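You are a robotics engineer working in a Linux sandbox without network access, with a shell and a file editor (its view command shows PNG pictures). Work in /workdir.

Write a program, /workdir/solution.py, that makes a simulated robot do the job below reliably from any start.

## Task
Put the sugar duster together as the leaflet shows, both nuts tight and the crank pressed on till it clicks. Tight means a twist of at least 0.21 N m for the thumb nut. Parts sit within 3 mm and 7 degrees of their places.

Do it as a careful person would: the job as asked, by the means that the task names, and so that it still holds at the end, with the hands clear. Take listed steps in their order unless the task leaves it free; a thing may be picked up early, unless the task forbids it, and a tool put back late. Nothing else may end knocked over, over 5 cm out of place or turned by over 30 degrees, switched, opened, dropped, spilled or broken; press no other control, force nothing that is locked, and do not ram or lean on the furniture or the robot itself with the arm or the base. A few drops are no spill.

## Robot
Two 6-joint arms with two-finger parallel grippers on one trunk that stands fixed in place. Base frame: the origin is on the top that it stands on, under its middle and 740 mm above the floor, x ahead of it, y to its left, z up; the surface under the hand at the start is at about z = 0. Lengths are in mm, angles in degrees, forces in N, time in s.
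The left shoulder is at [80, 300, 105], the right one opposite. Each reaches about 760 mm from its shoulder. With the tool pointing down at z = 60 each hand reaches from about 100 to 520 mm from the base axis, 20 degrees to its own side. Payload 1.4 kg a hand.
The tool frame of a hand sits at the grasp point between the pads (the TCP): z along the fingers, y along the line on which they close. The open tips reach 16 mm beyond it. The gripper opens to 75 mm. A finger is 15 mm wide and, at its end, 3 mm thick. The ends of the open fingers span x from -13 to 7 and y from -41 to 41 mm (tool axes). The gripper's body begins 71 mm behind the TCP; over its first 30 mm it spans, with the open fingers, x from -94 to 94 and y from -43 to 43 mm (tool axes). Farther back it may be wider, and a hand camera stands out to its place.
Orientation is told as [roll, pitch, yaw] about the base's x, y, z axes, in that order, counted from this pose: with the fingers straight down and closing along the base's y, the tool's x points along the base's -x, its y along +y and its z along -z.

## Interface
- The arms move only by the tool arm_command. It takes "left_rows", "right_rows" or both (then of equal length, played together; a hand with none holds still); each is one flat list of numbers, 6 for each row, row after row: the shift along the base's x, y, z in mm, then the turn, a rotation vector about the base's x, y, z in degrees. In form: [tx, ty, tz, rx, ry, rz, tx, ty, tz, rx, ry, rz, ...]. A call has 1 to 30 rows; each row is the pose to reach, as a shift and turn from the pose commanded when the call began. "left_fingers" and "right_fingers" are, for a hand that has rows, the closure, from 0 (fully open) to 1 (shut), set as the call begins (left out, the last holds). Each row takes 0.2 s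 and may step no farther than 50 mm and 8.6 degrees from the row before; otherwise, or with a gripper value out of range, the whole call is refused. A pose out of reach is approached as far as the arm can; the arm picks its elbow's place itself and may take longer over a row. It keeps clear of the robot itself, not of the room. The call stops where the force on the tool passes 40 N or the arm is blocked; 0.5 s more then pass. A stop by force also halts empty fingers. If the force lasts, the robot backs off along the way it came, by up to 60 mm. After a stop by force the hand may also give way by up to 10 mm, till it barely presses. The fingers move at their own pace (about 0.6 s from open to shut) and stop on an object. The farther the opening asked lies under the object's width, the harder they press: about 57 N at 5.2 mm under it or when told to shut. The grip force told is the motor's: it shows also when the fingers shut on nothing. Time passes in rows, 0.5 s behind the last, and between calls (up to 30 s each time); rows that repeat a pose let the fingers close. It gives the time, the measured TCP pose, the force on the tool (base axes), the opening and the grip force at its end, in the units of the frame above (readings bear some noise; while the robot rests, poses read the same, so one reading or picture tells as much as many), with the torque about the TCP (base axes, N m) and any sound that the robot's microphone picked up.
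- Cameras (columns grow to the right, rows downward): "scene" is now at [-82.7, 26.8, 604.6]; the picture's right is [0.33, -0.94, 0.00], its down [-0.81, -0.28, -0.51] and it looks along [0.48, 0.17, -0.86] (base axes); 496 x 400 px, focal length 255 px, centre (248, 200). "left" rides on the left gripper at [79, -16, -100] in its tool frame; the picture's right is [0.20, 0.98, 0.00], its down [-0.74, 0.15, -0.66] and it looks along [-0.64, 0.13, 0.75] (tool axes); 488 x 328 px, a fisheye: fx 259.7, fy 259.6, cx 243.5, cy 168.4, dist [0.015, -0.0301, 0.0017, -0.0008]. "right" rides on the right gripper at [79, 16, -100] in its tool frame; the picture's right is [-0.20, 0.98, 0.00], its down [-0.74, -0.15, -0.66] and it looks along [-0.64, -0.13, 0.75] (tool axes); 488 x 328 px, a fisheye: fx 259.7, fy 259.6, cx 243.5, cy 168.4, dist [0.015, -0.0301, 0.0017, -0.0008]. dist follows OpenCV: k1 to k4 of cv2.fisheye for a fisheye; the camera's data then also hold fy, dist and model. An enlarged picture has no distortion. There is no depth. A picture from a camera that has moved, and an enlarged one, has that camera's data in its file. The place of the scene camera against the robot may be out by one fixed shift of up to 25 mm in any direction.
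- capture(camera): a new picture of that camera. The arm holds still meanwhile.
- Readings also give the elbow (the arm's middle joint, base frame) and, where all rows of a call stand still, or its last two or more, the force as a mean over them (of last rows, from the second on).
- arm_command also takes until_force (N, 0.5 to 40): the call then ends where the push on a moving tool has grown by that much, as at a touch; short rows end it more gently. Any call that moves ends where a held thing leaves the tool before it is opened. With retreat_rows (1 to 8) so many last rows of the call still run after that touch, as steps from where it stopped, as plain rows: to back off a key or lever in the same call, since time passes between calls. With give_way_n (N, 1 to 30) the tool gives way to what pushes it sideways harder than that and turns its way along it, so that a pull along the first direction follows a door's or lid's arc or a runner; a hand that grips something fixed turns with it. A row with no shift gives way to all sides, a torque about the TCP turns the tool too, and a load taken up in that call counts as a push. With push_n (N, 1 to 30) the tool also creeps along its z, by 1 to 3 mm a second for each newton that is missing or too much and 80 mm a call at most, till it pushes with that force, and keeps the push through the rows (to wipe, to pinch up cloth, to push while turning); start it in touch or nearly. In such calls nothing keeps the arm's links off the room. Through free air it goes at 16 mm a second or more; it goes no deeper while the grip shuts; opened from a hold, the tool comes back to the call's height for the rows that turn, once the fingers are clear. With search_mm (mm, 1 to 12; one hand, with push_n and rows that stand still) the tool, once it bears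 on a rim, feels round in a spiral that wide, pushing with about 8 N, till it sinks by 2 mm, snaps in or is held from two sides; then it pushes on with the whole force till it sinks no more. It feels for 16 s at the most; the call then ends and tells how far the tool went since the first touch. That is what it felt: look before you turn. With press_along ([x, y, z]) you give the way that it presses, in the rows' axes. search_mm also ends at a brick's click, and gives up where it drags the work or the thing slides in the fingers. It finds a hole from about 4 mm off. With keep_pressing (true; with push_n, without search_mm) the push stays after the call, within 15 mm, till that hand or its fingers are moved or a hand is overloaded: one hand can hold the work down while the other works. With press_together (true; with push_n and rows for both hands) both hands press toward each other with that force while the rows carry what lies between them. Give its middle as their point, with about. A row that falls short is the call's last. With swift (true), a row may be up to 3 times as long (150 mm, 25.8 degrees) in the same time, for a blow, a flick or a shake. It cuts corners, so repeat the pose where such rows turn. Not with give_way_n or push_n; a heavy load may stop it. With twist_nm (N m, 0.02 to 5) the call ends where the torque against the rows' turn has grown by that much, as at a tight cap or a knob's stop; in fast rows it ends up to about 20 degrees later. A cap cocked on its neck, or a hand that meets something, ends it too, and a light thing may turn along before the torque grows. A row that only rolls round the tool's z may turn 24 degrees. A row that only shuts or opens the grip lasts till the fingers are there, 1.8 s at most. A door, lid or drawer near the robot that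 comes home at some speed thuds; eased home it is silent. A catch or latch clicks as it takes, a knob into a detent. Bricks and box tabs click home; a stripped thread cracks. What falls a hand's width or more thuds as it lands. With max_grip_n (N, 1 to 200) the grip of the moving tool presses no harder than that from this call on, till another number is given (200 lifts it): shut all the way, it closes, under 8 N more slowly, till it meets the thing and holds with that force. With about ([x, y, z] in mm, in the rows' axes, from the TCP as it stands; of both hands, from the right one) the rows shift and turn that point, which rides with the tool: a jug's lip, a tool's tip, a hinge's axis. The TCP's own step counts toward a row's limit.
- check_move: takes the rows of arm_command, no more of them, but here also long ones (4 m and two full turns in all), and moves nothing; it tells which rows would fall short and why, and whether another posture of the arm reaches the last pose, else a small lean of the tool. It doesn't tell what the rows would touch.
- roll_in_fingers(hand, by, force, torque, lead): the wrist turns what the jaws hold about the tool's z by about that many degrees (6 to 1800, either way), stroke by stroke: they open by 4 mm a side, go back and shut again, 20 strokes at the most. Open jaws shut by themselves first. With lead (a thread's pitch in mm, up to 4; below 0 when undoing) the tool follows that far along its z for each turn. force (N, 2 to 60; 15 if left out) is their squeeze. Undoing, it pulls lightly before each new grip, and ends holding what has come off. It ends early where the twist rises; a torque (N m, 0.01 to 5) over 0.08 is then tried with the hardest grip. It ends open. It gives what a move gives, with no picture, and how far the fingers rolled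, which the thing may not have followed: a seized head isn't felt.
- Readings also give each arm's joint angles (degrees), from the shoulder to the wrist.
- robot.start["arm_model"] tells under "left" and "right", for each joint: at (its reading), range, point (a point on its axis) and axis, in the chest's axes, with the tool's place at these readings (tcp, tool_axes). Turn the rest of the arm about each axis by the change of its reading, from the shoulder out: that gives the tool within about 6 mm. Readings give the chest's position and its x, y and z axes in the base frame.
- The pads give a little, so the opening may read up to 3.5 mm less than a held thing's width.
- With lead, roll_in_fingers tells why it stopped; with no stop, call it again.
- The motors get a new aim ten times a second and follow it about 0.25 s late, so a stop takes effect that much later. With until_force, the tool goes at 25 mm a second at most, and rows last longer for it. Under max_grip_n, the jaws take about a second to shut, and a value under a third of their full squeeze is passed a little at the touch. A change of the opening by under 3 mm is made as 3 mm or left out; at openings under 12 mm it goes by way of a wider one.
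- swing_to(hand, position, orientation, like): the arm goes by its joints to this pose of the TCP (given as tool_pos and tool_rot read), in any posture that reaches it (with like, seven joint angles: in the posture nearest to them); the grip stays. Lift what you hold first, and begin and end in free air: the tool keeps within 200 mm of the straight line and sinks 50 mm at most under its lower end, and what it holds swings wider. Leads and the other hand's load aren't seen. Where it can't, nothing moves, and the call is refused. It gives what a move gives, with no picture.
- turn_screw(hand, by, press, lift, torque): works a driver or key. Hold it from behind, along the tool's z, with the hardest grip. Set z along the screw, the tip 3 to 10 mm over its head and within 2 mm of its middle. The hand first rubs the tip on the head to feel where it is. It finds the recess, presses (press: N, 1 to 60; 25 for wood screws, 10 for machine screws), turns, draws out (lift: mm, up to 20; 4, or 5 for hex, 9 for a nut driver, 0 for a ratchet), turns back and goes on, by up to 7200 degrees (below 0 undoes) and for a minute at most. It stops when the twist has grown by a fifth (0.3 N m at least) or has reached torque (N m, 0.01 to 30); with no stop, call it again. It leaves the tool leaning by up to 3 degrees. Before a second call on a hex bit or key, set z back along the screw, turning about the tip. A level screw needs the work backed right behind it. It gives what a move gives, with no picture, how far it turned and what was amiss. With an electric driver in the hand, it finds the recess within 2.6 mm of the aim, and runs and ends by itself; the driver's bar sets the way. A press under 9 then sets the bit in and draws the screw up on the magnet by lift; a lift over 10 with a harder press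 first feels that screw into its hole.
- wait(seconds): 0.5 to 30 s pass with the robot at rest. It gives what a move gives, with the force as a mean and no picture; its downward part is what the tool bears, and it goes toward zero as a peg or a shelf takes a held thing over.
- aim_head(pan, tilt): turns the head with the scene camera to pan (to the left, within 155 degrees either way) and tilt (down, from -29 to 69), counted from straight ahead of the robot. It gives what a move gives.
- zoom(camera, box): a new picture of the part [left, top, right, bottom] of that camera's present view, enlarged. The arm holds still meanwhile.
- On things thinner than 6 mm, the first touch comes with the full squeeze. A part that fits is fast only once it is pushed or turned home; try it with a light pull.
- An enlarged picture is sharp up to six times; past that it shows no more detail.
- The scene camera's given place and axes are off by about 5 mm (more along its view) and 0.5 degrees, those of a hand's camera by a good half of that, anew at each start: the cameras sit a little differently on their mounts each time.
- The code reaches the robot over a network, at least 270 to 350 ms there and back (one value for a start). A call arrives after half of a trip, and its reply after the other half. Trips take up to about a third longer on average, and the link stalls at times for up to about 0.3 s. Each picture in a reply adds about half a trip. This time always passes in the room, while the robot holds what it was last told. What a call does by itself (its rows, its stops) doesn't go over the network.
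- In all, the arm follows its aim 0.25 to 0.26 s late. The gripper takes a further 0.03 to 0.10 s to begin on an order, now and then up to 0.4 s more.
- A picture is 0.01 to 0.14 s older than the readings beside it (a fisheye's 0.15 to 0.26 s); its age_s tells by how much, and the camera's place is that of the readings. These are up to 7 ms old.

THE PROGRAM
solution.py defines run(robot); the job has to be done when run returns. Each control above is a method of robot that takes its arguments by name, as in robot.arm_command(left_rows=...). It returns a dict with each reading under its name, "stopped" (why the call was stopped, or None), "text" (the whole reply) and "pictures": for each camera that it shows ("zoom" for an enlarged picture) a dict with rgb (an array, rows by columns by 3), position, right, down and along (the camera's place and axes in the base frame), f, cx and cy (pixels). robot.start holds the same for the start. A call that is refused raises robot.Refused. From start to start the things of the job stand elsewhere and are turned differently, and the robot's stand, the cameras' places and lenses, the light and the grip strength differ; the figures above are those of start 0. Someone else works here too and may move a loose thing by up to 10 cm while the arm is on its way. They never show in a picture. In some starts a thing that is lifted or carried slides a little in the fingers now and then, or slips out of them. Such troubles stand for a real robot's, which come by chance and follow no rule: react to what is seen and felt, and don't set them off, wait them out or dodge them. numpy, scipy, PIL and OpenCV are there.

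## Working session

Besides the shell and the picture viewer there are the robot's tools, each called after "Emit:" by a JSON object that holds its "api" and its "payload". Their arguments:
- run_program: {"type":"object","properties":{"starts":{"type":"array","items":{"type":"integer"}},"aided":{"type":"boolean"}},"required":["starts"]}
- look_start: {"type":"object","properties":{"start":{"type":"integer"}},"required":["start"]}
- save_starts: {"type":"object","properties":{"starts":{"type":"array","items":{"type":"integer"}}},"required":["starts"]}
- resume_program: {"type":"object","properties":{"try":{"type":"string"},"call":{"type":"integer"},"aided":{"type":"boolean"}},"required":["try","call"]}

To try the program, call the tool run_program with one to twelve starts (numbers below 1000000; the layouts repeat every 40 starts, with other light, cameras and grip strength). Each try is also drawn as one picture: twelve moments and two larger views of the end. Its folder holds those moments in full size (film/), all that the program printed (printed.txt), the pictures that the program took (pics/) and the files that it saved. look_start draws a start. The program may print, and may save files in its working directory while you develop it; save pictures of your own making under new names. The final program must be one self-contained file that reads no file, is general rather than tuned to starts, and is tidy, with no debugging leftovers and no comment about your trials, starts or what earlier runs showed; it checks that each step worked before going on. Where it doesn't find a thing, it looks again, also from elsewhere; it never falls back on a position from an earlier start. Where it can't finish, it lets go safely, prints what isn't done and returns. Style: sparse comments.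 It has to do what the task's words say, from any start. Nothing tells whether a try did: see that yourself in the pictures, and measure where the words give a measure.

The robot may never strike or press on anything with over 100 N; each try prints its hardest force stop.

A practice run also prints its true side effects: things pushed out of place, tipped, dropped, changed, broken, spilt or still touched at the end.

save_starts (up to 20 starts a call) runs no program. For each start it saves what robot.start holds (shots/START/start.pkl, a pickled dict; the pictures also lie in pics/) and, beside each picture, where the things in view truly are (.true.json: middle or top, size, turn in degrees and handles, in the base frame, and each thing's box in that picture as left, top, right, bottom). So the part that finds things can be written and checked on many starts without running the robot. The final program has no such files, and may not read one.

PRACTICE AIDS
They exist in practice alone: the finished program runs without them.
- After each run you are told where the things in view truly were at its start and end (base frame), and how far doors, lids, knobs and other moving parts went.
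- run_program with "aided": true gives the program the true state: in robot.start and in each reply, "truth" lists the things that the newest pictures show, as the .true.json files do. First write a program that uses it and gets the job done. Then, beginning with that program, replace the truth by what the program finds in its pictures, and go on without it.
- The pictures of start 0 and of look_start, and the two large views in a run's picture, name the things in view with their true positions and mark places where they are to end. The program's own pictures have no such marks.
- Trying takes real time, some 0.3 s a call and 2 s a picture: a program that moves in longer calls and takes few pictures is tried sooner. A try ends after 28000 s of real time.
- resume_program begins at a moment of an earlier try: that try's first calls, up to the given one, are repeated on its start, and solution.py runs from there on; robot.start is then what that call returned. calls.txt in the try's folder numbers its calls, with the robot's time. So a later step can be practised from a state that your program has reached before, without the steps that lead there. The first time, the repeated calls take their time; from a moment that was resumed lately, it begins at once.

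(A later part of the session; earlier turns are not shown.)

```bash
cd /workdir && cat src/e_find.py src/f_calib.py src/g_plan.py
```

```text
# ---------------------------------------------------------------- finding parts

@dataclass(eq=False)
class Find:
    thing: Thing
    view: View
    share: float
    count: int


def paint_share(view, kind, R, places):
    shares = [view.lookup(view.painted(colour), view.pixels(P @ R.T + places[:, None]), False).mean(1)
              for colour, P in kind.paint]
    return np.min(shares, axis=0)


def likely_places(view, kind, z, count):
    """Upright poses at which the part's edges and colours agree best with the picture."""
    step = 5 if kind.radius > 60 else 2.5
    yaws = np.arange(0, kind.symmetry, min(20, 700 / kind.radius)) if kind.symmetry else [0]
    u = np.mgrid[0:view.size[0]:step, 0:view.size[1]:step].reshape(2, -1).T
    places = view.ground(u, z + kind.height / 2) - [0, 0, kind.height / 2]
    cells = (u * 3 // view.size) @ [1, 3]
    near = (norm(places[:, :2], axis=1) < 950) & (places[:, 0] > -80)
    closeness = np.maximum(1 - view.edge_maps() / (1.6 * step), 0)
    closeness -= np.array([cv2.blur(layer, (41, 41)) for layer in closeness])
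    rated = []
    for yaw in yaws:
        R, chosen = turn(2, yaw), np.flatnonzero(near)
        chosen = chosen[paint_share(view, kind, R, places[chosen]) > .55]
        for cell in np.unique(cells[chosen]):
            here = places[chosen[cells[chosen] == cell]]
            T = pose(here.mean(0), R)
            P, D = kind.shape.seen(apply(inv(T), view.T[:3, 3]), 3)
            some = np.linspace(0, len(P) - 1, 56).astype(int)
            P, D = P[some] @ R.T, D[some] @ R.T
            score = view.lookup(closeness, view.pixels(P + here[:, None]), 0, view.directions(P + T[:3, 3], D)).mean(1)
            rated += [(score[i], upright(*here[i], yaw)) for i in np.argsort(-score)[:60] if score[i] > .2]
    best = []
    for _, T in sorted(rated, key=lambda entry: -entry[0]):
        if len(best) < count and all(norm((T - other)[:2, 3]) > 16 for other in best):
            best.append(T)
    return best


def find(view, kind, covers=(), heights=.5):
    """The parts of this kind that stand upright in the view."""
    finds, z = [], {BASE: 0, BRIDGE: 12, COLUMN: 4}.get(kind, 2.5)
    group = [(kind.shape, pose())] + [(HOLDER.shape, pose())] * (kind is COLUMN)
    for T in likely_places(view, kind, z, 5 if kind in (NUT, COLUMN) else 3):
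        doubt = 2 + kind.radius / 20
        cov = spread(doubt, doubt, heights, .15, .15, min(12, 450 / kind.radius) if kind.symmetry else .01)
        match = Fit(view, group, T, cov, covers).best(.8, 2)
        if match.share > .45 and paint_share(view, kind, match.T[:3, :3], match.T[None, :3, 3])[0] > .55:
            finds.append(Find(Thing(kind, match.T), view, match.share, match.count))
    return finds


# ---------------------------------------------------------------- calibration

class Calibration:
    """Fits both arms' errors to their sightings of the base, which stands flat on the table."""

    def __init__(self, arms):
        self.arms, self.sightings, self.places = arms, [], []
        self.x, self.cov = np.zeros(2 * len(ARM_ERRORS)), spread(*ARM_ERRORS, *ARM_ERRORS)

    def base_is_near(self, T):
        self.places.append([*T[:2, 3], yaw_of(T)])
        self.x = np.r_[self.x, self.places[-1]]
        self.solve()

    def base(self):
        return upright(*self.x[-3:-1], 0, self.x[-1])

    def expect(self, arm, q, place):
        """The base as the camera should see it, the unknowns that bear on that, and its slopes by them."""
        n = len(ARM_ERRORS)
        index = np.r_[n * self.arms.index(arm) + np.arange(n), 2 * n + 3 * place + np.arange(3)]
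        seen = [inv(arm.camera(q, v[:n])) @ upright(*v[n:-1], 0, v[-1])
                for v in self.x[index] + np.r_[np.zeros((1, n + 3)), .01 * np.eye(n + 3)]]
        return seen[0], index, np.array([logm(inv(seen[0]) @ T) for T in seen[1:]]).T / .01

    def solve(self):
        centre = np.r_[np.zeros(2 * len(ARM_ERRORS)), np.ravel(self.places)]
        prior = np.r_[ARM_ERRORS, ARM_ERRORS, [18, 18, 2] * len(self.places)] ** -2.
        for _ in range(3):
            H, b = np.diag(prior), prior * (centre - self.x)
            for arm, q, place, T, weight in self.sightings:
                expected, index, J = self.expect(arm, q, place)
                e = logm(inv(expected) @ T)
                H[np.ix_(index, index)] += J.T @ weight @ J
                b[index] += J.T @ weight @ e
            self.cov = np.linalg.inv(H)
            self.x = self.x + self.cov @ b
        for arm, errors in zip(self.arms, self.x[:2 * len(ARM_ERRORS)].reshape(2, -1)):
            arm.errors = errors

    def sight(self, arm, view, covers):
        """Adds the view if the base is found in it where it can be."""
        place = len(self.places) - 1
        expected, index, J = self.expect(arm, arm.q, place)
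        floor = spread(.4, .4, .4, .08, .08, .08)
        cov = J @ self.cov[np.ix_(index, index)] @ J.T + 4 * floor
        match = Fit(view, [(BASE.shape, pose())], view.T @ expected, 2 * cov, covers).best(.8, 6)
        T = inv(view.T) @ match.T
        e = logm(inv(expected) @ T)
        if match.share < .7 or match.count < 150 or e @ np.linalg.solve(cov, e) > 40:
            return False
        weight = np.linalg.inv(np.linalg.inv(match.information + 1e-6 * np.eye(6)) + floor)
        self.sightings.append((arm, arm.q, place, T, weight))
        self.solve()
        return True


# ---------------------------------------------------------------- keeping clear

def finger_points():
    top, points = finger(1), []
    for k in np.linspace(0, 2, 15):
        i = min(int(k ** 1.5 / 2 ** .5), 1)
        ring = top[4 * i:4 * i + 4] + (k ** 1.5 / 2 ** .5 - i) * (top[4 * i + 4:4 * i + 8] - top[4 * i:4 * i + 4])
        for a, b in ((0, 2), (1, 3)):
            points += list(np.linspace(ring[a], ring[b], 2 + int(norm(ring[a] - ring[b]) / 14)))
    return np.array(points)


FINGER_POINTS = finger_points()
HAND_BALLS = np.array([(x, y, -78, 23) for x in (-80, -56, -32, -8) for y in (-28, 0, 28)]
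                      + [(-44, 0, -115, 36), (-44, 0, -160, 40), (-82, 0, -105, 22)])
CAMERA_BALLS = np.array([(86, -17, -109, 23)] + [(x, -12, -115, 13) for x in (-5, 15, 35, 55)])
RISES = [(0, 0), (-4, -2), (-2, -8), (-8, -4), (0, -18), (-14, -5), (-12, -14), (0, -35), (-24, -4), (-24, -18),
         (-12, -35), (-40, 0), (-40, -20)]  # of shoulder and elbow
PEDESTAL = Hull(np.r_[corners(24, 110, 0), corners(24, 110, 56), corners(54, 54, 62)])


def hand_balls(arm, T, opening, load=None):
    """The hand at this pose, and the points of its load, as rows of centre and radius."""
    fingers = np.c_[FINGER_POINTS + [0, opening / 2, 0], np.zeros(len(FINGER_POINTS))]
    hand = [fingers, fingers * [1, -1, 1, 1], HAND_BALLS, CAMERA_BALLS * [1, arm.side, 1, 1]]
    hand = np.vstack(hand if load is None else hand + [np.c_[load, np.zeros(len(load))]])
    return np.c_[apply(T, hand[:, :3]), hand[:, 3]]


def link_balls(arm, q):
    _, P, hinges = arm.chain(q + arm.errors[:6])
    centres = [*np.linspace(P[2], P[3], 6), P[4] + 62 * arm.side * hinges[4] + .3 * (P[3] - P[4])]
    return np.c_[centres + arm.errors[6:9], np.full(len(centres), 50)]


def balls(arm, q, opening, load=None):
    return np.r_[hand_balls(arm, arm.tool(q), opening, load), link_balls(arm, q)]


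def own_gap(arm, q, opening):
    """How much nearer to its upper arm and to either shoulder the robot would let the hand come."""
    if q[2] < 115 and q[0] < 55:
        return 99
    T, P, _ = arm.chain(q)
    hand, along = hand_balls(arm, T, opening), (P[2] - P[1]) / 264
    side = np.array([1, np.sign(T[1, 3]) * arm.side, 1])
    C = hand[:, :3] - P[1]
    gaps = [norm(hand[:, :3] * side - P[1], axis=1) - 49, PEDESTAL.distance(hand[:, :3] * side - arm.root[:3, 3]),
            norm(C - np.outer(np.clip(C @ along, 0, 264), along), axis=1) - 40]
    return (gaps - .7 * hand[:, 3]).min()


def clearances(sets, things, most=20):
    """The least distance of each set of balls to the table and to each of the things."""
    B = np.array(sets)
    flat = B.reshape(-1, 4)
    gaps = np.full((len(things) + 1, len(flat)), float(most))
    gaps[0] = np.minimum(flat[:, 2] - flat[:, 3], most)
    for gap, thing in zip(gaps[1:], things):
        box = thing.box()
        low, high = box.min(0) - most, box.max(0) + most
        near = np.flatnonzero(((flat[:, :3] + flat[:, 3:] > low) & (flat[:, :3] - flat[:, 3:] < high)).all(1))
        if len(near):
            gap[near] = np.minimum(thing.kind.shape.distance(apply(inv(thing.T), flat[near, :3])) - flat[near, 3], most)
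    return gaps.reshape(len(gaps), *B.shape[:2]).min(2).T


def stance_costs(arm, stances, openings, things):
    """What speaks against each stance: tool poses to pass through, with the fingers working at the first."""
    costs = np.full(len(stances), np.inf)
    joints = [[arm.joints(T, exact=False) for T in stance] for stance in stances]
    leeway = np.array([min(arm.leeway(q) for q in qs) for qs in joints])
    own = np.array([min(own_gap(arm, q, openings[1]) for q in qs) if spare > 3 else 0 for qs, spare in zip(joints, leeway)])
    able = np.flatnonzero(own > 7)
    if len(able):
        sweep = np.linspace(*openings, 4)[:-1]
        gaps = clearances([np.vstack([hand_balls(arm, T, openings[1]) for T in stances[i]]
                                     + [hand_balls(arm, stances[i][0], opening) for opening in sweep]
                                     + [link_balls(arm, joints[i][0])]) for i in able], things)
        first = np.array([joints[i][0] for i in able])
        costs[able] = (np.where(gaps.min(1) > .8, .25 * (np.maximum(8 - gaps, 0) ** 2).sum(1), np.inf)
                       + .08 * np.maximum(14 - leeway[able], 0) ** 2 + .08 * np.maximum(22 - own[able], 0) ** 2
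                       + .03 * np.abs(first[:, 4] - 90) + .01 * np.abs(first[:, 5]))
    return costs


def steps(a, b):
    n = int(np.ceil(np.abs((b - a) / [3.5, 3.5, 4, 6, 6, 8]).max()))
    return list(np.linspace(a, b, n + 1)[1:])


def route(arm, start, goal, things, load=None, wanted=16):
    """Joint angles from the start to the goal, rising no more than the things ask for, and their least gap."""
    options = []
    for shoulder, elbow in RISES:
        rise = np.array([0, shoulder, elbow, -shoulder - elbow, 0, 0])
        high = [np.clip(q + rise, np.minimum(LOWEST + 4, q), np.maximum(HIGHEST - 4, q)) for q in (start, goal)]
        for way in high, [high[0], goal], [start, high[1]]:
            stops, path = [start, *way, goal], [start]
            for a, b in zip(stops, stops[1:]):
                path += steps(a, b)
            gaps = clearances([balls(arm, q, arm.opening, load) for q in path], things).min(1)
            gaps = np.minimum(gaps, [min(own_gap(arm, q, arm.opening) - 4, 10 * arm.leeway(q)) for q in path])
            between = gaps[1:-1].min(initial=99)
            options.append((between - min(wanted, gaps[0] - 1, gaps[-1] - 1), between - min(gaps[0] - 1, 0), path[1:]))
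            if options[-1][0] >= 0:
                return path[1:], options[-1][1]
    _, gap, path = max(options, key=lambda option: option[0])
    return path, gap
```

```bash
cd /workdir && cat src/h_bench.py
```

```text
# ---------------------------------------------------------------- the bench

FOLDED, PARKED = np.array([0., -30, 105, 10, 90, 0]), np.array([0., -30, 105, -60, 90, 0])
KIT = [RING, PAN, GRID, COLUMN, COLUMN, BRIDGE, NUT, NUT, COLLAR, TUBE, CUP, PADDLE, LID, BUSH, CRANK]
HEAD_AIMS = [(0, 47), (30, 47), (-30, 47), (-38, 68), (0, 68), (38, 68), (52, 47), (-52, 47)]
HIDDEN_SPOTS = [(85, 90), (40, 290), (150, -10), (300, 260), (0, 420), (480, 150), (330, -50), (130, -220)]


def parked(arm):
    return np.abs(arm.q - PARKED).max() < 8


class Bench:
    """What is known of the things on the table, and the ways to look at them."""

    def __init__(self, robot):
        self.robot = robot
        self.arms = [Arm(robot, 'left'), Arm(robot, 'right')]
        self.calibration, self.head_shift = Calibration(self.arms), np.zeros(3)
        self.trunk = [Thing(POST, pose())] + [Thing(SHOULDER, arm.root) for arm in self.arms]
        self.base, self.room, self.load, self.last, self.tries = None, None, None, None, 0
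        self.loose, self.built, self.trays, self.holders, self.views = [], [], {}, [], []

    def furniture(self):
        return [*self.trays.values(), *self.holders, *([self.room] if self.room else [])]

    def things(self):
        return self.trunk + self.furniture() + self.loose + self.built

    def grounded(self, thing):
        """The thing's pose without the error in height and lean that a sighting leaves."""
        ground = {BRIDGE: 12}.get(thing.kind, self.ground_at(thing.T))
        return upright(*thing.T[:2, 3], ground, yaw_of(thing.T)) if abs(thing.T[2, 3] - ground) < 7 else thing.T

    def covers(self, arm=None, but=()):
        near = self.loose + self.built + self.holders + ([self.load.thing] if self.load else [])
        return (arm.fingers() if arm else []) + [t.item() for t in near if t not in but]

    def move_assembly(self, T):
        shift = T @ inv(self.base.T)
        for thing in self.built:
            thing.T = shift @ thing.T

    def park(self, arm):
        if not parked(arm):
            arm.follow(route(arm, arm.q, FOLDED, self.things())[0] + steps(FOLDED, PARKED), learn=False)
        if arm.adrift:
            arm.anchor()

    def park_idle(self):
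        for arm in self.arms:
            if not self.load or arm is not self.load.plan.arm:
                self.park(arm)

    def travel(self, arm, q, **options):
        self.park(self.arms[1 - self.arms.index(arm)])
        if arm.adrift and not self.load:
            self.park(arm)
        load = self.load and apply(self.load.T, self.load.thing.kind.shape.outline(np.array([0, 0, 999]), 12)[0])
        start = FOLDED if parked(arm) else arm.q
        path, gap = route(arm, start, q, self.things(), load)
        if gap < 0:
            raise Trouble('there is no clear way for the arm')
        arm.follow(steps(arm.q, start) + path or [q], hold=3, **options)

    def head_view(self, pan, tilt):
        self.robot.aim_head(pan=float(pan), tilt=float(tilt))
        picture = self.robot.zoom(camera='scene', box=[149, 120, 347, 280])['pictures']['zoom']
        R = axes(picture['right'], picture['down'], picture['along'])
        return View(picture, pose(self.head_shift + picture['position'], R))

    def vantages(self, arm, point, count):
        """Postures well over the table from which the hand camera has the point in view, lower ones if need be."""
        rng, options = np.random.default_rng(len(self.calibration.sightings) + self.tries), []
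        heading = np.degrees(np.arctan2(*(point - arm.root[:3, 3])[1::-1]))
        for width, floor in [(60, 160)] * 2000 + [(120, 130)] * 6000:
            R = tool_axes(heading + rng.uniform(-width, width), rng.uniform(-5, 45)) @ turn(2, rng.uniform(-width, width))
            sight = R @ [rng.uniform(-.45, -.2), rng.uniform(-width, width) / 300, .94] * rng.uniform(240, 420)
            q = arm.joints(pose(point - sight - R @ arm.mount[:3, 3], R), exact=False)
            if arm.leeway(q) < 5 or abs(q[4] - 90) > 55 or abs(q[0]) > 100:
                continue
            upper_arm = np.linspace(arm.root[:3, 3], arm.chain(q)[1][2], 8)
            blocked = norm(np.linspace(point, point - sight, 12)[:, None] - upper_arm, axis=2).min() < 75
            hand = balls(arm, q, 75)
            if (not blocked and hand[:, 2].min() > floor and own_gap(arm, q, 75) > 20
                    and clearances([hand], self.things(), 40).min() > 39):
                options.append(q)
                if len(options) == count:
                    break
        return options

    def stand_over(self, arm, point):
        options = self.vantages(arm, point, 25)
        if options:
            self.travel(arm, min(options, key=lambda q: norm(q - arm.q) / 200 + arm.camera(q)[2, 2]
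                                 + norm(arm.camera(q)[:2, 3] - point[:2]) / 150), opening=75)
        return bool(options)

    def hand_views(self, arm, point, radius):
        return [arm.look(point + corners(radius * .7, radius * .7, 10))] if self.stand_over(arm, point) else []

    def nearest_first(self, point):
        return sorted(self.arms, key=lambda arm: norm(arm.root[:3, 3] - point))

    def calibrate(self, arm):
        options, seen = np.array(self.vantages(arm, self.base.T[:3, 3], 80)), []
        for _ in range(min(len(options), 9)):
            apart = norm(options[:, None] - (seen or [options.mean(0)]), axis=2).min(1)
            choice = apart.argmax() if seen else apart.argmin()
            self.travel(arm, options[choice], opening=75)
            view = arm.look(apply(self.calibration.base(), corners(125, 75, 14)), .08 if seen else .2)
            if self.calibration.sight(arm, view, arm.fingers()):
                seen.append(options[choice])
            elif self.follow_base():
                self.calibration.base_is_near(self.base.T)
            options = np.delete(options, choice, 0)
            if len(seen) == 6:
                return
        raise Trouble('the base was not found by the hand camera')

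    def head_view_of(self, point):
        x, y, z = point - [-60, 0, 620]
        return self.head_view(np.degrees(np.arctan2(point[1], point[0] + 10)), min(68, np.degrees(np.arctan2(-z, np.hypot(x, y)))))

    def assembly(self, firm=9):
        """The built parts in the base's frame. Only the firm ones have edges; the later ones have much play."""
        return [(t.kind.shape if i < firm else Shape(t.kind.shape.solids), inv(self.base.T) @ t.T)
                for i, t in enumerate(self.built)]

    def follow_base(self):
        """Looks for the base with the head, and tells whether it has been moved."""
        self.park_idle()
        view, matches = self.head_view_of(self.base.T[:3, 3]), []
        for T in [self.base.T] + likely_places(view, BASE, 0, 4):
            T = upright(*T[:2, 3], 0, yaw_of(self.base.T) + wrap(yaw_of(T) - yaw_of(self.base.T), 180))
            matches.append(Fit(view, self.assembly(), T, spread(8, 8, 1, .15, .15, 3)).best())
        best = max(matches, key=lambda match: match.share * match.count)
        shift = logm(inv(self.base.T) @ best.T)
        log('follow base %.2f/%d' % (best.share, best.count), shift)
        if best.share < .6 or norm(shift[:2]) < 10 and abs(shift[5]) < 3:
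            return False
        self.move_assembly(upright(*best.T[:2, 3], 0, yaw_of(best.T)))
        return True

    def missing(self):
        kinds = list(KIT)
        for thing in self.loose + self.built[1:] + ([self.load.thing] if self.load else []):
            kinds.remove(thing.kind)
        return kinds

    def take_stock(self, views, arm=None):
        """Adds the missing parts that the views show."""
        finds = [f for view in views for kind in set(self.missing()) for f in find(view, kind, self.covers(arm))]
        self.views += views
        for f in sorted(finds, key=lambda f: -f.share * min(f.count, 32) - .01 * f.count):
            thing, middle = f.thing, f.thing.T[None, :3, 3] + [0, 0, 6]
            taken = any(norm((t.T - thing.T)[:2, 3]) < 24 for t in self.loose)
            inside = any(t.kind.shape.distance(apply(inv(t.T), middle))[0] < 4 for t in self.trunk + self.built + [self.room] if t)
            if f.share > .6 and f.count > 24 and thing.kind in self.missing() and not taken and not inside:
                self.loose.append(thing)
                log('found', thing.kind.name, thing.T[:3, 3], '%.2f/%d' % (f.share, f.count))
                self.furnish(thing)

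    def furnish(self, thing):
        """The bridge shows where its tray and the leaflet are, and so do the columns in their holders."""
        if thing.kind is BRIDGE:
            T = facing_away(upright(*thing.T[:2, 3], 0, yaw_of(thing.T) + 90)) @ pose((-118, 0, 0))
            if not self.room or norm(logm(inv(self.room.T) @ T) * [1, 1, 0, 0, 0, 3]) < 15:
                self.room, self.trays[HOPPER_TRAY] = Thing(ROOM, T), Thing(HOPPER_TRAY, T)
        if thing.kind is COLUMN and len(self.holders) < 2:
            self.holders.append(Thing(HOLDER, upright(*thing.T[:2, 3], 4, yaw_of(thing.T))))
            if len(self.holders) == 2:
                a, b = (t.T[:2, 3] for t in self.holders)
                T = facing_away(upright(*(a + b) / 2, 0, np.degrees(np.arctan2(*(a - b)[::-1])) + 90))
                self.trays[PAN_TRAY] = Thing(PAN_TRAY, T @ pose((-125, 72.5, 0)))

    def see_tray(self, tray, views, doubt, arm=None):
        cov = spread(doubt, doubt, .5, .02, .02, doubt / 3)
        matches = [Fit(view, [(tray.kind.shape, pose())], tray.T, cov, self.covers(arm)).best(.7, 2) for view in views]
        best = max(matches, key=lambda match: match.share * match.count)
        log('  tray %.2f/%d' % (best.share, best.count), logm(inv(tray.T) @ best.T))
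        if best.share > .45 and best.count > 30:
            tray.T = upright(*best.T[:2, 3], 0, yaw_of(best.T))

    def ground_at(self, T):
        """The height of what lies under this place: a tray's floor or the table."""
        on_tray = any((np.abs(apply(inv(t.T), T[:3, 3])[:2]) < TRAY_SIZES[kind]).all() for kind, t in self.trays.items())
        return 4 if on_tray else 0

    def search(self):
        """Looks with the hands at the places that the head may not see, till no part is missing."""
        for (x, y), arm in itertools.product(HIDDEN_SPOTS, self.arms):
            point = apply(arm.root, [x, y * arm.side, 0])
            if not self.missing():
                break
            wanted = {kind in (RING, PAN, GRID, COLUMN, NUT) for kind in self.missing()}
            if (arm.side > 0) not in wanted or self.room and ROOM.shape.distance(apply(inv(self.room.T), point[None]))[0] < 60:
                continue
            log('search', arm.hand, point)
            self.take_stock(self.hand_views(arm, point, 170), arm)

    def settle(self):
        self.views = []
        for thing in self.loose:
            thing.T = self.grounded(thing)

    def look_again(self, point):
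        """Looks for the missing parts near the point first, then everywhere."""
        self.park_idle()
        self.take_stock([self.head_view_of(point)])
        for arm in self.nearest_first(point):
            if self.missing():
                self.take_stock(self.hand_views(arm, point * [1, 1, 0], 150), arm)
        if self.missing():
            self.park_idle()
            self.take_stock([self.head_view(*aim) for aim in HEAD_AIMS])
            self.search()
        self.settle()

    def survey(self):
        self.park_idle()
        views = [self.head_view(*aim) for aim in HEAD_AIMS]
        finds = [f for view in views for f in find(view, BASE, heights=12) if f.share > .65]
        if not finds:
            raise Trouble('the base was not found')
        T = max(finds, key=lambda f: f.share * f.count).thing.T
        self.base = Thing(BASE, upright(*T[:2, 3], 0, yaw_of(T)))
        self.built, self.head_shift[2] = [self.base], -T[2, 3]
        for view in views:
            view.T = raised(view.T, -T[2, 3])
        self.take_stock(views)
        self.calibration.base_is_near(self.base.T)
        for arm in self.arms:
            self.calibrate(arm)
        shift = pose((self.calibration.base() - self.base.T)[:3, 3])
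        log('shift', shift[:3, 3], self.head_shift)
        self.base.T, self.head_shift = self.calibration.base(), self.head_shift + shift[:3, 3]
        for thing in self.loose + self.furniture() + views:
            thing.T = shift @ thing.T
        for thing, arm in zip(self.trunk[1:], self.arms):
            thing.T = arm.root @ expm(arm.errors[6:12])
        self.trunk[0].T = pose(np.mean([arm.errors[6:9] for arm in self.arms], axis=0))
        self.search()
        for tray in self.trays.values():
            self.see_tray(tray, self.views, 6)
        self.settle()
```

```bash
cd /workdir && cat src/i_hands.py
```

```text
# ---------------------------------------------------------------- picking up and putting down

TILTS = (15, 8, 22, 0, 27, 31, 35, 39, -8, 43, 48, -16, -24, -31)


@dataclass
class Target:
    """Poses at which a part may end, and those relative to its end that it has to pass."""
    seats: list
    passes: list


@dataclass
class Plan:
    cost: float
    arm: Arm
    grip: Grip
    tool: np.ndarray  # in the frame of the part
    opening: float
    pick_turn: float
    seat: np.ndarray

    def hold(self, thing):
        """The part's pose, turned by its symmetry as the hand is to take it."""
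        return upright(*thing.T[:3, 3], yaw_of(thing.T) + self.pick_turn)


@dataclass
class Load:
    thing: Thing
    plan: Plan
    origin: np.ndarray
    T: np.ndarray  # in the frame of the tool

    def held(self):
        return max(self.plan.grip.width - 7, 3) < self.plan.arm.opening < self.plan.grip.width + 1


def turns(kind):
    return np.arange(0, 360, kind.symmetry or 15)


def hover_height(kind, grip):
    return kind.height - grip.at[2] + 26


class Hands(Bench):
    def __init__(self, robot):
        super().__init__(robot)
        self.trying, self.failed = None, []  # tool poses of grips

    def plan(self, thing, target, arms, staying=0):
        """The best way for one hand to take the thing to the target."""
        kind, best, stand = thing.kind, None, self.grounded(thing)
        others = [t for t in self.things() if t.kind.shape is not kind.shape or norm((t.T - thing.T)[:3, 3]) > 1]
        for arm, grip, tilt in itertools.product(arms, kind.grips, TILTS):
            for azimuth in grip.azimuths:
                G, cost = grip.tool(azimuth, tilt), .12 * abs(tilt - 15) + .05 * abs(wrap(azimuth, 180))
                if best and cost > best.cost:
                    continue
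                place = stance_costs(arm, [[S @ P @ G for P in target.passes] for S in target.seats],
                                     (grip.width, min(grip.width + 9, 75)), others)
                cost += place.min()
                for room, price in ((18, 0), (9, 5)):
                    if cost + price >= (best.cost if best else np.inf):
                        break
                    opening, up = min(grip.width + room, 75), hover_height(kind, grip)
                    stances = [[raised(spun(stand, a) @ G, h) for h in (0, up / 2, up)] for a in turns(kind)]
                    pick = stance_costs(arm, stances, (grip.width, opening), others) + cost + price
                    pick += [sum(12 * (norm(logm(inv(T) @ s[0])) < 22) for T in self.failed) for s in stances]
                    pick += staying * np.array([min(norm(logm(inv(arm.tool()) @ s[2])[3:]), 30) for s in stances])
                    if pick.min() < (best.cost if best else np.inf):
                        best = Plan(pick.min(), arm, grip, G, opening, turns(kind)[pick.argmin()], target.seats[place.argmin()])
        return best

    def spot(self, arm, view, thing, doubt):
        """Corrects a standing thing's pose by the view, and tells whether it is there."""
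        cov = spread(doubt, doubt, 1.5, .3, .3, doubt if thing.kind.symmetry else .01)
        match = Fit(view, [(thing.kind.shape, pose())], thing.T, cov, self.covers(arm, [thing])).best()
        log('  spot', thing.kind.name, '%.2f/%d' % (match.share, match.count), logm(inv(thing.T) @ match.T))
        if match.share > .5 and match.count > 25:
            thing.T = match.T
            return True
        return False

    def look_round(self, arm, thing):
        """Corrects the poses of the thing, its neighbours and its tray."""
        view = arm.look(thing.box(45))
        if not self.spot(arm, view, thing, 7):
            self.loose.remove(thing)
            raise Trouble(f'the {thing.kind.name} is not where it was seen')
        self.furnish(thing)
        for other in self.loose:
            if other is not thing and norm((other.T - thing.T)[:2, 3]) < other.kind.radius + thing.kind.radius + 45:
                self.spot(arm, view, other, 4)
        for tray in self.trays.values():
            if tray.kind.shape.distance(apply(inv(tray.T), thing.T[None, :3, 3]))[0] < thing.kind.radius + 45:
                self.see_tray(tray, [view], 3, arm)

    def hover(self, thing, plan):
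        up = hover_height(thing.kind, plan.grip)
        self.travel(plan.arm, plan.arm.joints(raised(plan.hold(thing), up) @ plan.tool), opening=plan.opening)

    def close_in(self, thing, plan):
        """Comes down from the hover till the open fingers stand round the thing."""
        arm, kind, G = plan.arm, thing.kind, inv(plan.tool)
        up, weights = hover_height(kind, plan.grip), np.array([.6, .6, .6, .4, .4, .5 if kind.symmetry else .1])
        arm.slide(raised(plan.hold(thing), up - 15) @ plan.tool, 4)
        if not self.spot(arm, arm.look(thing.box(6)), thing, 2):
            raise Trouble(f'the {kind.name} is not where it was seen')
        arm.approach(G, plan.hold(thing), weights, [up - 19], 1)
        if up > 30:
            arm.slide(raised(plan.hold(thing), 5) @ plan.tool, 5)
        arm.approach(G, plan.hold(thing), weights, [0], 1)
        log('  at grip', arm.miss(G, plan.hold(thing)))

    def take(self, thing, target, plan):
        """Picks the thing up, by the plan or one that is better after a close look."""
        self.last, self.trying = thing, plan.hold(thing) @ plan.tool
        self.hover(thing, plan)
        self.look_round(plan.arm, thing)
        plan = self.plan(thing, target, [plan.arm], .2)
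        if not plan:
            raise Trouble(f'the {thing.kind.name} cannot be taken as planned')
        arm, kind = plan.arm, thing.kind
        self.trying = plan.hold(thing) @ plan.tool
        log(kind.name, arm.hand, 'cost %.1f' % plan.cost, 'tilt %.0f' % lean_of(plan.tool @ pose(R=DOWN)), plan.opening, arm.reply['time_s'])
        if norm(logm(inv(arm.tool()) @ self.trying)[3:]) > 5 or abs(arm.opening - plan.opening) > 3:
            self.hover(thing, plan)
        self.close_in(thing, plan)
        load = Load(thing, plan, spun(thing.T, plan.pick_turn), inv(arm.tool()) @ spun(thing.T, plan.pick_turn))
        arm.grip(0, max_grip_n=kind.squeeze)
        log('  opening', arm.opening, plan.grip.width)
        if not load.held():
            arm.grip(plan.opening, max_grip_n=200)
            raise Trouble(f'the {kind.name} was not caught')
        self.load = load
        self.loose.remove(thing)
        arm.slide(raised(arm.tool(), 32 if thing.T[2, 3] < 13 else max(32, target.passes[1][2, 3])), 5)
        self.see_load(2)

    def see_load(self, doubt=1., view=None):
        """Corrects the load's pose in the hand, where it may have slid."""
        load, arm, kind = self.load, self.load.plan.arm, self.load.thing.kind
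        load.thing.T = arm.tool() @ load.T
        for doubt, view in (doubt, view), (6, None):
            if not load.held():
                break
            view = view or arm.look(load.thing.box(2 + 3 * doubt))
            cov = spread(*[1.5 * doubt] * 3, doubt, 1.5 * doubt, 1.5 * doubt if kind.symmetry else .01)
            match = Fit(view, [(kind.shape, pose())], load.thing.T, cov, self.covers(arm, [load.thing])).best(.7, 5)
            log('  load %.2f/%d' % (match.share, match.count), logm(inv(load.thing.T) @ match.T))
            if match.share > .6:
                load.thing.T, load.T = match.T, inv(arm.tool()) @ match.T
                return
        raise Trouble(f'the {kind.name} has slipped')

    def let_go(self, thing, plan):
        plan.arm.relax(min(plan.grip.width + 9, 75))
        plan.arm.slide(raised(plan.arm.tool(), hover_height(thing.kind, plan.grip) - 8), 5)

    def free_spots(self, kind):
        """Bare places between the arms, those within easy reach of both first."""
        self.park_idle()
        view, spots = self.head_view(0, 60), []
        r, g, b = np.log(view.image + 8).transpose(2, 0, 1)
        tint = np.dstack([r - g, b - g, .1 * g])
        for x, y in itertools.product(range(130, 480, 20), range(-260, 261, 20)):
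            T = upright(x, y, self.ground_at(upright(x, y, 0)))
            disc = np.vstack([Thing(kind, T).box(border)[::2] for border in np.linspace(-kind.radius, 20, 6)])
            room = min(t.kind.shape.distance(apply(inv(t.T), disc + [0, 0, 4])).min() for t in self.things())
            if room > 3 and view.inside(view.pixels(disc)).all():
                u = view.pixels(disc).astype(int)
                cost = max(norm((T - arm.root)[:2, 3]) for arm in self.arms) - 2 * min(room, 20)
                spots.append((cost, T, tint[u[:, 1], u[:, 0]]))
        usual = {z: np.median(np.vstack([tints for _, T, tints in spots if T[2, 3] == z]), axis=0)
                 for z in {T[2, 3] for _, T, _ in spots}}
        return [T for _, T, tints in sorted(spots, key=lambda spot: spot[0])
                if np.mean(norm(tints - usual[T[2, 3]], axis=1) < .1) > .95]

    def relay(self, thing, target):
        """Sets the thing down where a hand can take it on to its seat."""
        kind, tried = thing.kind, []
        for spot in self.free_spots(kind):
            if len(tried) > 11 or any(norm((spot - T)[:2, 3]) < 45 for T in tried):
                continue
            tried.append(spot)
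            self.loose.remove(thing)
            rests = [spun(spot, a) for a in range(0, kind.symmetry or 1, 30)]
            onward = [self.plan(Thing(kind, T), target, self.arms) for T in rests]
            self.loose.append(thing)
            rest = Target([spun(T, a) for T, plan in zip(rests, onward) if plan and plan.cost < 25 for a in turns(kind)],
                          [pose(), pose((0, 0, 24))])
            plan = rest.seats and self.plan(thing, rest, self.arms)
            if plan:
                log('relay', kind.name, spot[:3, 3])
                self.take(thing, rest, plan)
                return self.put_down(self.load.plan.seat)
        raise Trouble(f'no hand can take the {kind.name} to its place')

    def put_down(self, T):
        load, arm = self.load, self.load.plan.arm
        self.travel(arm, arm.joints(raised(T, 24) @ inv(load.T)))
        self.see_load()
        arm.slide(raised(T, 6) @ inv(load.T), 4)
        arm.approach(load.T, T, np.array([.1, .1, .3, .5, .5, .05]), [3], 1)
        arm.slide(raised(T, -3) @ inv(load.T), 2, learn=False)
        log('  put down', arm.miss(load.T, T))
        load.thing.T, self.load = T, None
        self.loose.append(load.thing)
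        self.let_go(load.thing, load.plan)
        self.spot(arm, arm.look(load.thing.box(8)), load.thing, 3)

    def set_aside(self):
        """Puts the load back where it came from, or else on a bare place."""
        load, arm, kind = self.load, self.load.plan.arm, self.load.thing.kind
        for back in [True, False] if kind is not COLUMN and load.origin[2, 3] < 13 else [False]:
            spots = [load.origin] if back else self.free_spots(kind)[:40]
            rests = [spun(upright(*T[:3, 3], yaw_of(T)), a) for T in spots for a in turns(kind)]
            costs = stance_costs(arm, [[raised(T, h) @ inv(load.T) for h in (1, 24)] for T in rests],
                                 (arm.opening, min(arm.opening + 10, 75)), self.things())
            if np.isfinite(costs).any():
                return self.put_down(rests[costs.argmin()])
        raise Trouble(f'there is no place to put the {kind.name} down')

    def fetch(self, thing, target):
        """Gets the thing into a hand that can bring it to the target."""
        plan = self.plan(thing, target, self.arms)
        if not plan:
            self.relay(thing, target)
            plan = self.plan(thing, target, self.arms)
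        if not plan:
            raise Trouble(f'no hand can take the {thing.kind.name} to its place')
        self.take(thing, target, plan)
```

```bash
cd /workdir && cat src/j_job.py
```

```text
# ---------------------------------------------------------------- the job

@dataclass
class Step:
    """A part's seat in the base's frame, and the heights over it at which the part has to find an opening."""
    kind: Kind
    on: Kind
    x: float
    z: float
    gates: tuple


STEPS = [Step(RING, BASE, 0, 14, (24,)), Step(PAN, BASE, 0, 23, (15,)), Step(GRID, PAN, 0, 27, (20,)),
         Step(COLUMN, BASE, -SPAN, 14, (30,)), Step(COLUMN, BASE, SPAN, 14, (30,)), Step(BRIDGE, COLUMN, 0, 119, (19,)),
         Step(NUT, COLUMN, -SPAN, 129, (9,)), Step(NUT, COLUMN, SPAN, 129, (9,)),
         Step(COLLAR, BRIDGE, 0, 113, (16,)), Step(TUBE, COLLAR, 0, 132, (11,)), Step(CUP, TUBE, 0, 138, (46,)),
         Step(PADDLE, CUP, 0, 142, (51,)), Step(LID, CUP, 0, 187, (44, 6)), Step(BUSH, PADDLE, 0, 193, (38, 10)),
         Step(CRANK, BUSH, 0, 220, (11,))]


FIRST_TURN = 60
TIGHT, WRIST_FRICTION = .33, .09  # N m
NUT_GRIP = Grip((0, 0, 4.5), 28)


class Job(Hands):
    def __init__(self, robot):
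        super().__init__(robot)
        self.done, self.placing, self.clicked = 0, None, False

    def see_assembly(self, arm, doubt, firm=9):
        """Corrects the assembly's pose to what the hand camera sees from here."""
        view = arm.look(np.vstack([apply(self.base.T, corners(125, 75, 14)), self.built[-1].box()]), .05)
        level = upright(*self.base.T[:2, 3], 0, yaw_of(self.base.T))
        cov = spread(doubt, doubt, 1.2, .25, .25, .4 * doubt)
        match = Fit(view, self.assembly(firm), level, cov, self.covers(arm, self.built)).best()
        log('  assembly %.2f/%d' % (match.share, match.count), logm(inv(level) @ match.T))
        if match.share < .45:
            raise Trouble('the base is not where it was seen')
        self.move_assembly(match.T)

    def see_part(self, arm, view, thing, doubt):
        """Corrects the pose of a part on the assembly, and tells whether it is there."""
        cov = spread(doubt, doubt, .2 + .3 * doubt, .3 * doubt, .3 * doubt, .3 * doubt if thing.kind.symmetry else .01)
        match = Fit(view, [(thing.kind.shape, pose())], thing.T, cov, self.covers(arm, [thing])).best()
        log('  %s %.2f/%d' % (thing.kind.name, match.share, match.count), logm(inv(thing.T) @ match.T))
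        if match.share > .5 and match.count > 30:
            thing.T = match.T
            return True
        return False

    def bearers(self, step):
        things = [t for t in self.built if t.kind is step.on]
        if step.kind is NUT:
            return [min(things, key=lambda t: norm(t.T[:3, 3] - apply(self.base.T, [step.x, 0, 0])))]
        return things

    def seat(self, step):
        """Where the part is to end, as its bearers stand now."""
        seat = self.base.T @ pose((step.x, 0, step.z))
        if step.on is not BASE:
            tops = np.array([apply(inv(seat) @ t.T, [0, 0, t.kind.height]) for t in self.bearers(step)])
            yaw = wrap(np.degrees(np.arctan2(*(tops[1] - tops[0])[1::-1])), 180) if len(tops) == 2 else 0
            seat = seat @ upright(*tops.mean(0)[:2], 0, yaw)
        return seat

    def sight_seat(self, step, gate, wide):
        load, arm = self.load, self.load.plan.arm
        load.thing.T = arm.tool() @ load.T
        if wide:
            self.see_assembly(arm, 3)
        mouth = Thing(step.kind, raised(self.seat(step), gate - 15))
        view = arm.look(np.r_[load.thing.box(3), mouth.box(3)], .03)
        self.see_load(1, view)
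        for thing in [] if step.on is BASE else self.bearers(step):
            if not self.see_part(arm, view, thing, 1):
                self.see_part(arm, view, thing, 2.5)

    def height(self, goal):
        return -self.load.plan.arm.miss(self.load.T, goal)[2]

    def push(self, goal, force, shake=0):
        """Bears down on the load where it is, shaking the wrist less and less."""
        arm, t = self.load.plan.arm, np.arange(12) * np.pi / 2.5
        way = np.sign(arm.rates(goal[:3, 3])[2]) * [0, -1, -1, 0, 0, 0]
        aim = arm.joints(raised(goal, self.height(goal)) @ inv(self.load.T)) + arm.sag + SLIDING * way
        aim += arm.lead(goal[:3, 3], force)
        swings = np.c_[np.zeros((len(t), 3)), np.cos(t), 1.2 * np.sin(t), 2 * np.cos(t + .8)] * np.linspace(1, .4, len(t))[:, None]
        arm.send([*(aim + shake * swings), aim] if shake else [aim] * 3)

    def sink(self, goal, aim, enough):
        """Lowers the load along the goal's axis toward the aim, and tells whether it gets low enough."""
        arm = self.load.plan.arm
        arm.slide(raised(goal, aim) @ inv(self.load.T), 3, learn=False)
        for shake in 0, 1.8, 2.8:
            height = self.height(goal)
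            log('  sink to', enough, 'at %.2f' % height, arm.miss(self.load.T, goal), arm.force)
            if height < enough:
                return True
            self.push(goal, 1.5 if shake else 3, shake)
            if self.height(goal) < height - 1:
                arm.slide(raised(goal, aim) @ inv(self.load.T), 3, learn=False)
        log('  sink to', enough, 'at %.2f' % self.height(goal), arm.miss(self.load.T, goal), arm.force)
        return self.height(goal) < enough

    def enter(self, step):
        """Brings the load over its seat and through the gates."""
        load, arm, kind = self.load, self.load.plan.arm, step.kind
        yaw = yaw_of(inv(self.seat(step)) @ load.plan.seat)
        weights = np.array([1, 1, .35, .4, .4, 1.7 if kind is BRIDGE else .4 if kind.symmetry else .1])
        self.travel(arm, arm.joints(raised(load.plan.seat, step.gates[0] + 16) @ inv(load.T)))
        self.sight_seat(step, step.gates[0], True)
        for gate in step.gates:
            for attempt in range(6):
                arm.slide(raised(spun(self.seat(step), yaw), gate + 11) @ inv(load.T), 4)
                self.sight_seat(step, gate, attempt > 0 and step.on is BASE)
                goal = spun(self.seat(step), yaw)
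                arm.approach(load.T, raised(goal, gate), weights, (6.5, 2.5))
                log('  over gate', arm.miss(load.T, raised(goal, gate)))
                arm.nudge(load.T, raised(goal, gate - 4), weights, learn=False)
                if self.sink(goal, gate - 7, gate - 1.8) if kind is NUT else self.sink(goal, gate - 9, gate - 3.5):
                    break
                arm.slide(raised(arm.tool(), 12), 4)
            else:
                raise Trouble(f'the {kind.name} does not go in')
        return goal

    def arc(self, arm, nut, G):
        """The widest range of turns round the nut that the hand can make."""
        angles, others = np.arange(-180, 360, 6), [t for t in self.things() if t is not nut]
        joints = [[arm.joints(raised(spun(nut.T, a), h) @ G, exact=False) for h in (-7, 22)] for a in angles]
        free = np.array([all(arm.leeway(q) > 7 and own_gap(arm, q, 42) > 12 for q in qs) for qs in joints])
        if free.any():
            free[free] = clearances([hand_balls(arm, spun(nut.T, a) @ G, 40) for a in angles[free]], others).min(1) > 8
        runs = [list(run) for ok, run in itertools.groupby(range(len(angles)), free.__getitem__) if ok]
        return angles[max(runs, key=len, default=[0])]

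    def stroke(self, arm, T, G, start, end, force=0, pace=7, **options):
        n = 1 + int(abs(end - start) / pace)
        path = [arm.joints(spun(T, a) @ G) + arm.lead(T[:3, 3], force) for a in np.linspace(start, end, n + 1)[1:]]
        arm.follow(path, learn=False, **options)

    def drive(self, arm, T, G, angle, last, slow):
        """One stroke with the nut in the fingers, in small steps once it resists. Gives the twists read."""
        if not slow:
            try:
                self.stroke(arm, T, G, angle, last, twist_nm=.12)
                return []
            except Trouble:
                if 'torque' not in arm.stop:
                    raise
                angle = last + (yaw_of(inv(spun(T, last - 20)) @ arm.tool() @ inv(G)) % 360 - 20)
        twists = [0]
        while angle > last and twists[-1] < TIGHT:
            self.stroke(arm, T, G, angle, angle - 3, hold=2)
            angle -= 3
            twists.append(arm.torque[2] - WRIST_FRICTION)
            log('  a %.0f' % angle, arm.miss(inv(G), spun(T, angle)), arm.torque, arm.opening, arm.reply['time_s'])
        return twists

    def tighten(self, nut):
        """Runs the nut down, stroke by stroke, till the twist has risen far enough."""
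        options = [(arm, NUT_GRIP.tool(0, tilt)) for arm in self.arms for tilt in TILTS]
        arcs = [self.arc(arm, nut, G) for arm, G in options]
        best = np.argmax([len(arc) - 4 * parked(arm) for arc, (arm, _) in zip(arcs, options)])
        (arm, G), first, last = options[best], arcs[best][-1], arcs[best][0]
        log('tighten', arm.hand, lean_of(G @ pose(R=DOWN)), first, last)
        if first - last < 30:
            raise Trouble('no hand can turn the nut')
        yaw, twists = yaw_of(nut.T), []
        self.travel(arm, arm.joints(raised(spun(nut.T, first), 22) @ G), opening=42)
        for count in range(3600 // (first - last)):
            if count % 5 == 0:
                if not self.spot(arm, arm.look(nut.box(8)), nut, 2.5):
                    raise Trouble('the nut is not where it was seen')
                nut.T = upright(*nut.T[:3, 3], yaw)
                arm.slide(spun(nut.T, first) @ G, 4, learn=count == 0)
            arm.grip(0, max_grip_n=200)
            if not 22 < arm.opening < 29:
                raise Trouble('the nut was not caught')
            twists = self.drive(arm, nut.T, G, first, last, 0 < len(twists) < 6 or max(twists, default=0) > .1)
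            log('  stroke', count, arm.miss(inv(G), spun(nut.T, last)), arm.torque, arm.opening, arm.reply['time_s'])
            arm.relax(40)
            if max(twists, default=0) >= TIGHT:
                return arm.slide(raised(arm.tool(), 22), 5, learn=False)
            nut.T = raised(nut.T, (last - first) / 360 * (not twists))
            self.stroke(arm, nut.T, G, last, first)
        raise Trouble('the nut does not get tight')

    def press(self, goal):
        """Presses the crank on, harder and harder, till it clicks."""
        load, arm = self.load, self.load.plan.arm
        for force in range(8, 34, 3):
            self.push(goal, force)
            log('  press', force, arm.miss(load.T, goal), arm.force, arm.opening)
            self.clicked = 'snap' in arm.reply['text'] or 'click' in arm.reply['text']
            if self.clicked:
                break
        arm.send([arm.q + arm.sag] * 3)

    def hopper_offset(self):
        """How far the lid stands off the base's axis, as both hands see it from above."""
        lid, offsets = next(t for t in self.built if t.kind is LID), []
        for arm in self.arms:
            if self.stand_over(arm, apply(self.base.T, [0, 0, 90])):
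                self.see_assembly(arm, 2, 3)
                lid.T = self.base.T @ pose((*(inv(self.base.T) @ lid.T)[:2, 3], 187))
                if self.see_part(arm, arm.look(lid.box(12)), lid, 2):
                    offsets.append(apply(inv(self.base.T) @ lid.T, [0, 0, 16]) * [1, 1, 0])
        log('  OFFSETS', *offsets)
        if not offsets:
            raise Trouble('the lid is not where it was seen')
        return lid, np.mean(offsets, axis=0)

    def centre_hopper(self):
        """Takes up the play of the stacked parts, so that they stand over the middle of the base."""
        crank = self.built[-1]
        for _ in range(4):
            lid, offset = self.hopper_offset()
            if norm(offset) < 1.3:
                return
            crank.T = self.base.T @ upright(*offset[:2], STEPS[-1].z, yaw_of(inv(self.base.T) @ crank.T))
            plan = self.plan(crank, Target([crank.T], [pose()]), self.arms)
            if not plan:
                break
            arm, shift = plan.arm, pose(-self.base.T[:3, :3] @ offset)
            self.hover(crank, plan)
            self.close_in(crank, plan)
            if not self.see_part(arm, arm.look(lid.box(8)), lid, 2):
                raise Trouble('the lid is not where it was seen')
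            goal = (shift @ lid.T)[:2, 3]
            arm.grip(0, max_grip_n=200)
            for _ in range(3):
                if not self.see_part(arm, arm.look(lid.box(8)), lid, 1.5) or norm(goal - lid.T[:2, 3]) < .6:
                    break
                hub = arm.tool() @ inv(plan.tool)
                log('  centre', goal - lid.T[:2, 3])
                arm.approach(inv(plan.tool), pose((*goal - lid.T[:2, 3], 0)) @ hub, np.array([1, 1, .3, .3, .3, .1]), [0], 2)
                lid.T = pose((arm.tool() @ inv(plan.tool) - hub)[:3, 3] * [1, 1, 0]) @ lid.T
            self.let_go(crank, plan)
        if norm(self.hopper_offset()[1]) > 2.5:
            raise Trouble('the hopper does not stand over the middle of the base')

    def target(self, step):
        seats = [spun(self.seat(step), a) for a in (turns(step.kind) if step.kind is not CRANK else (0, 180))]
        passes = [pose(), pose((0, 0, step.gates[0] + 14))]
        return Target(seats, passes + [upright(0, 0, 6, -FIRST_TURN - 5)] * (step.kind is NUT))

    def sits(self, step, height, slack):
        """Looks whether the newest part sits at its place, a second time from above if it does not seem to."""
        thing, seat = self.built[-1], pose((step.x, 0, step.z + height))
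        busy = [arm for arm in self.arms if not parked(arm)]
        for i, arm in enumerate(busy + self.nearest_first(thing.T[:3, 3])[:1]):
            if i < len(busy) or self.stand_over(arm, thing.T[:3, 3] * [1, 1, .6]):
                self.see_assembly(arm, 2)
                found = self.see_part(arm, arm.look(thing.box(8)), thing, 3)
                off = inv(self.base.T @ seat) @ thing.T
                log('  PLACED', logm(off))
                if found and off[2, 3] < slack and norm(off[:2, 3]) < 7 and lean_of(off) < 3:
                    thing.T = self.base.T @ seat @ upright(*off[:2, 3], 0, yaw_of(off))
                    return True
        return False

    def place(self, step):
        kind, seat = step.kind, self.seat(step)
        if self.built[-1] is self.placing:
            return
        thing = min((t for t in self.loose if t.kind is kind), key=lambda t: norm((t.T - seat)[:3, 3]), default=None)
        if not thing:
            raise Trouble(f'the {kind.name} was not found')
        self.fetch(thing, self.target(step))
        load, goal = self.load, self.enter(step)
        if kind is NUT:
            self.stroke(load.plan.arm, raised(goal, 6), inv(load.T), 0, -FIRST_TURN, force=3)
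        elif kind is CRANK:
            self.press(goal)
        else:
            self.sink(goal, -4, 2.5)
        thing.T, self.load, self.placing = raised(goal, 6 * (kind is NUT)), None, thing
        self.built.append(thing)
        self.let_go(thing, load.plan)

    def fit(self, step):
        """Puts a part in its place, anew if it does not sit there."""
        nut = step.kind is NUT
        for _ in range(3):
            self.placing = None
            self.attempt(self.place, step)
            if self.attempt(self.sits, step, 6 * nut, 4 if nut else 2) or self.clicked:
                break
            log('TROUBLE', 'does not sit', step.kind.name)
            self.loose.append(self.built.pop())
        else:
            raise Trouble(f'the {step.kind.name} does not sit in its place')
        if nut:
            self.attempt(self.tighten, self.built[-1])
            if not self.attempt(self.sits, step, 0, 2.5):
                raise Trouble('the thumb nut is tight before it is down')

    def back_off(self, arm):
        """Lifts the hand straight out of where it is, as far as the arm reaches."""
        T = arm.tool()
        heights = [h for h in range(10, 70, 10) if arm.leeway(arm.joints(raised(T, h))) > 3]
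        if heights and not parked(arm):
            arm.slide(raised(T, heights[-1]), 5, learn=False)

    def free_hands(self):
        if self.load and not self.load.held():
            self.last.T, self.load = self.load.plan.arm.tool() @ self.load.T, None
        for arm in self.arms:
            if not self.load and arm.reply[arm.hand + '_grasp_force'] > 3:
                arm.relax(min(arm.opening + 9, 75))
            self.back_off(arm)
        if self.load:
            self.set_aside()

    def recover(self):
        """Empties and clears the hands, and brings what is known of the table up to date."""
        self.tries += 1
        if self.trying is not None:
            self.failed.append(self.trying)
        self.trying = None
        self.free_hands()
        self.follow_base()
        if self.missing():
            self.look_again((self.last or self.base).T[:3, 3])

    def attempt(self, action, *arguments):
        for tries in itertools.count():
            try:
                if tries:
                    self.recover()
                return action(*arguments)
            except Trouble as trouble:
                log('TROUBLE', trouble, max(a.reply['time_s'] for a in self.arms))
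                if tries == 5:
                    raise

    def assemble(self):
        for step in STEPS[len(self.built) - 1:]:
            self.fit(step)
            self.done, self.trying, self.failed = self.done + 1, None, []
            log('DONE', step.kind.name)
        self.attempt(self.centre_hopper)
        self.park_idle()
```

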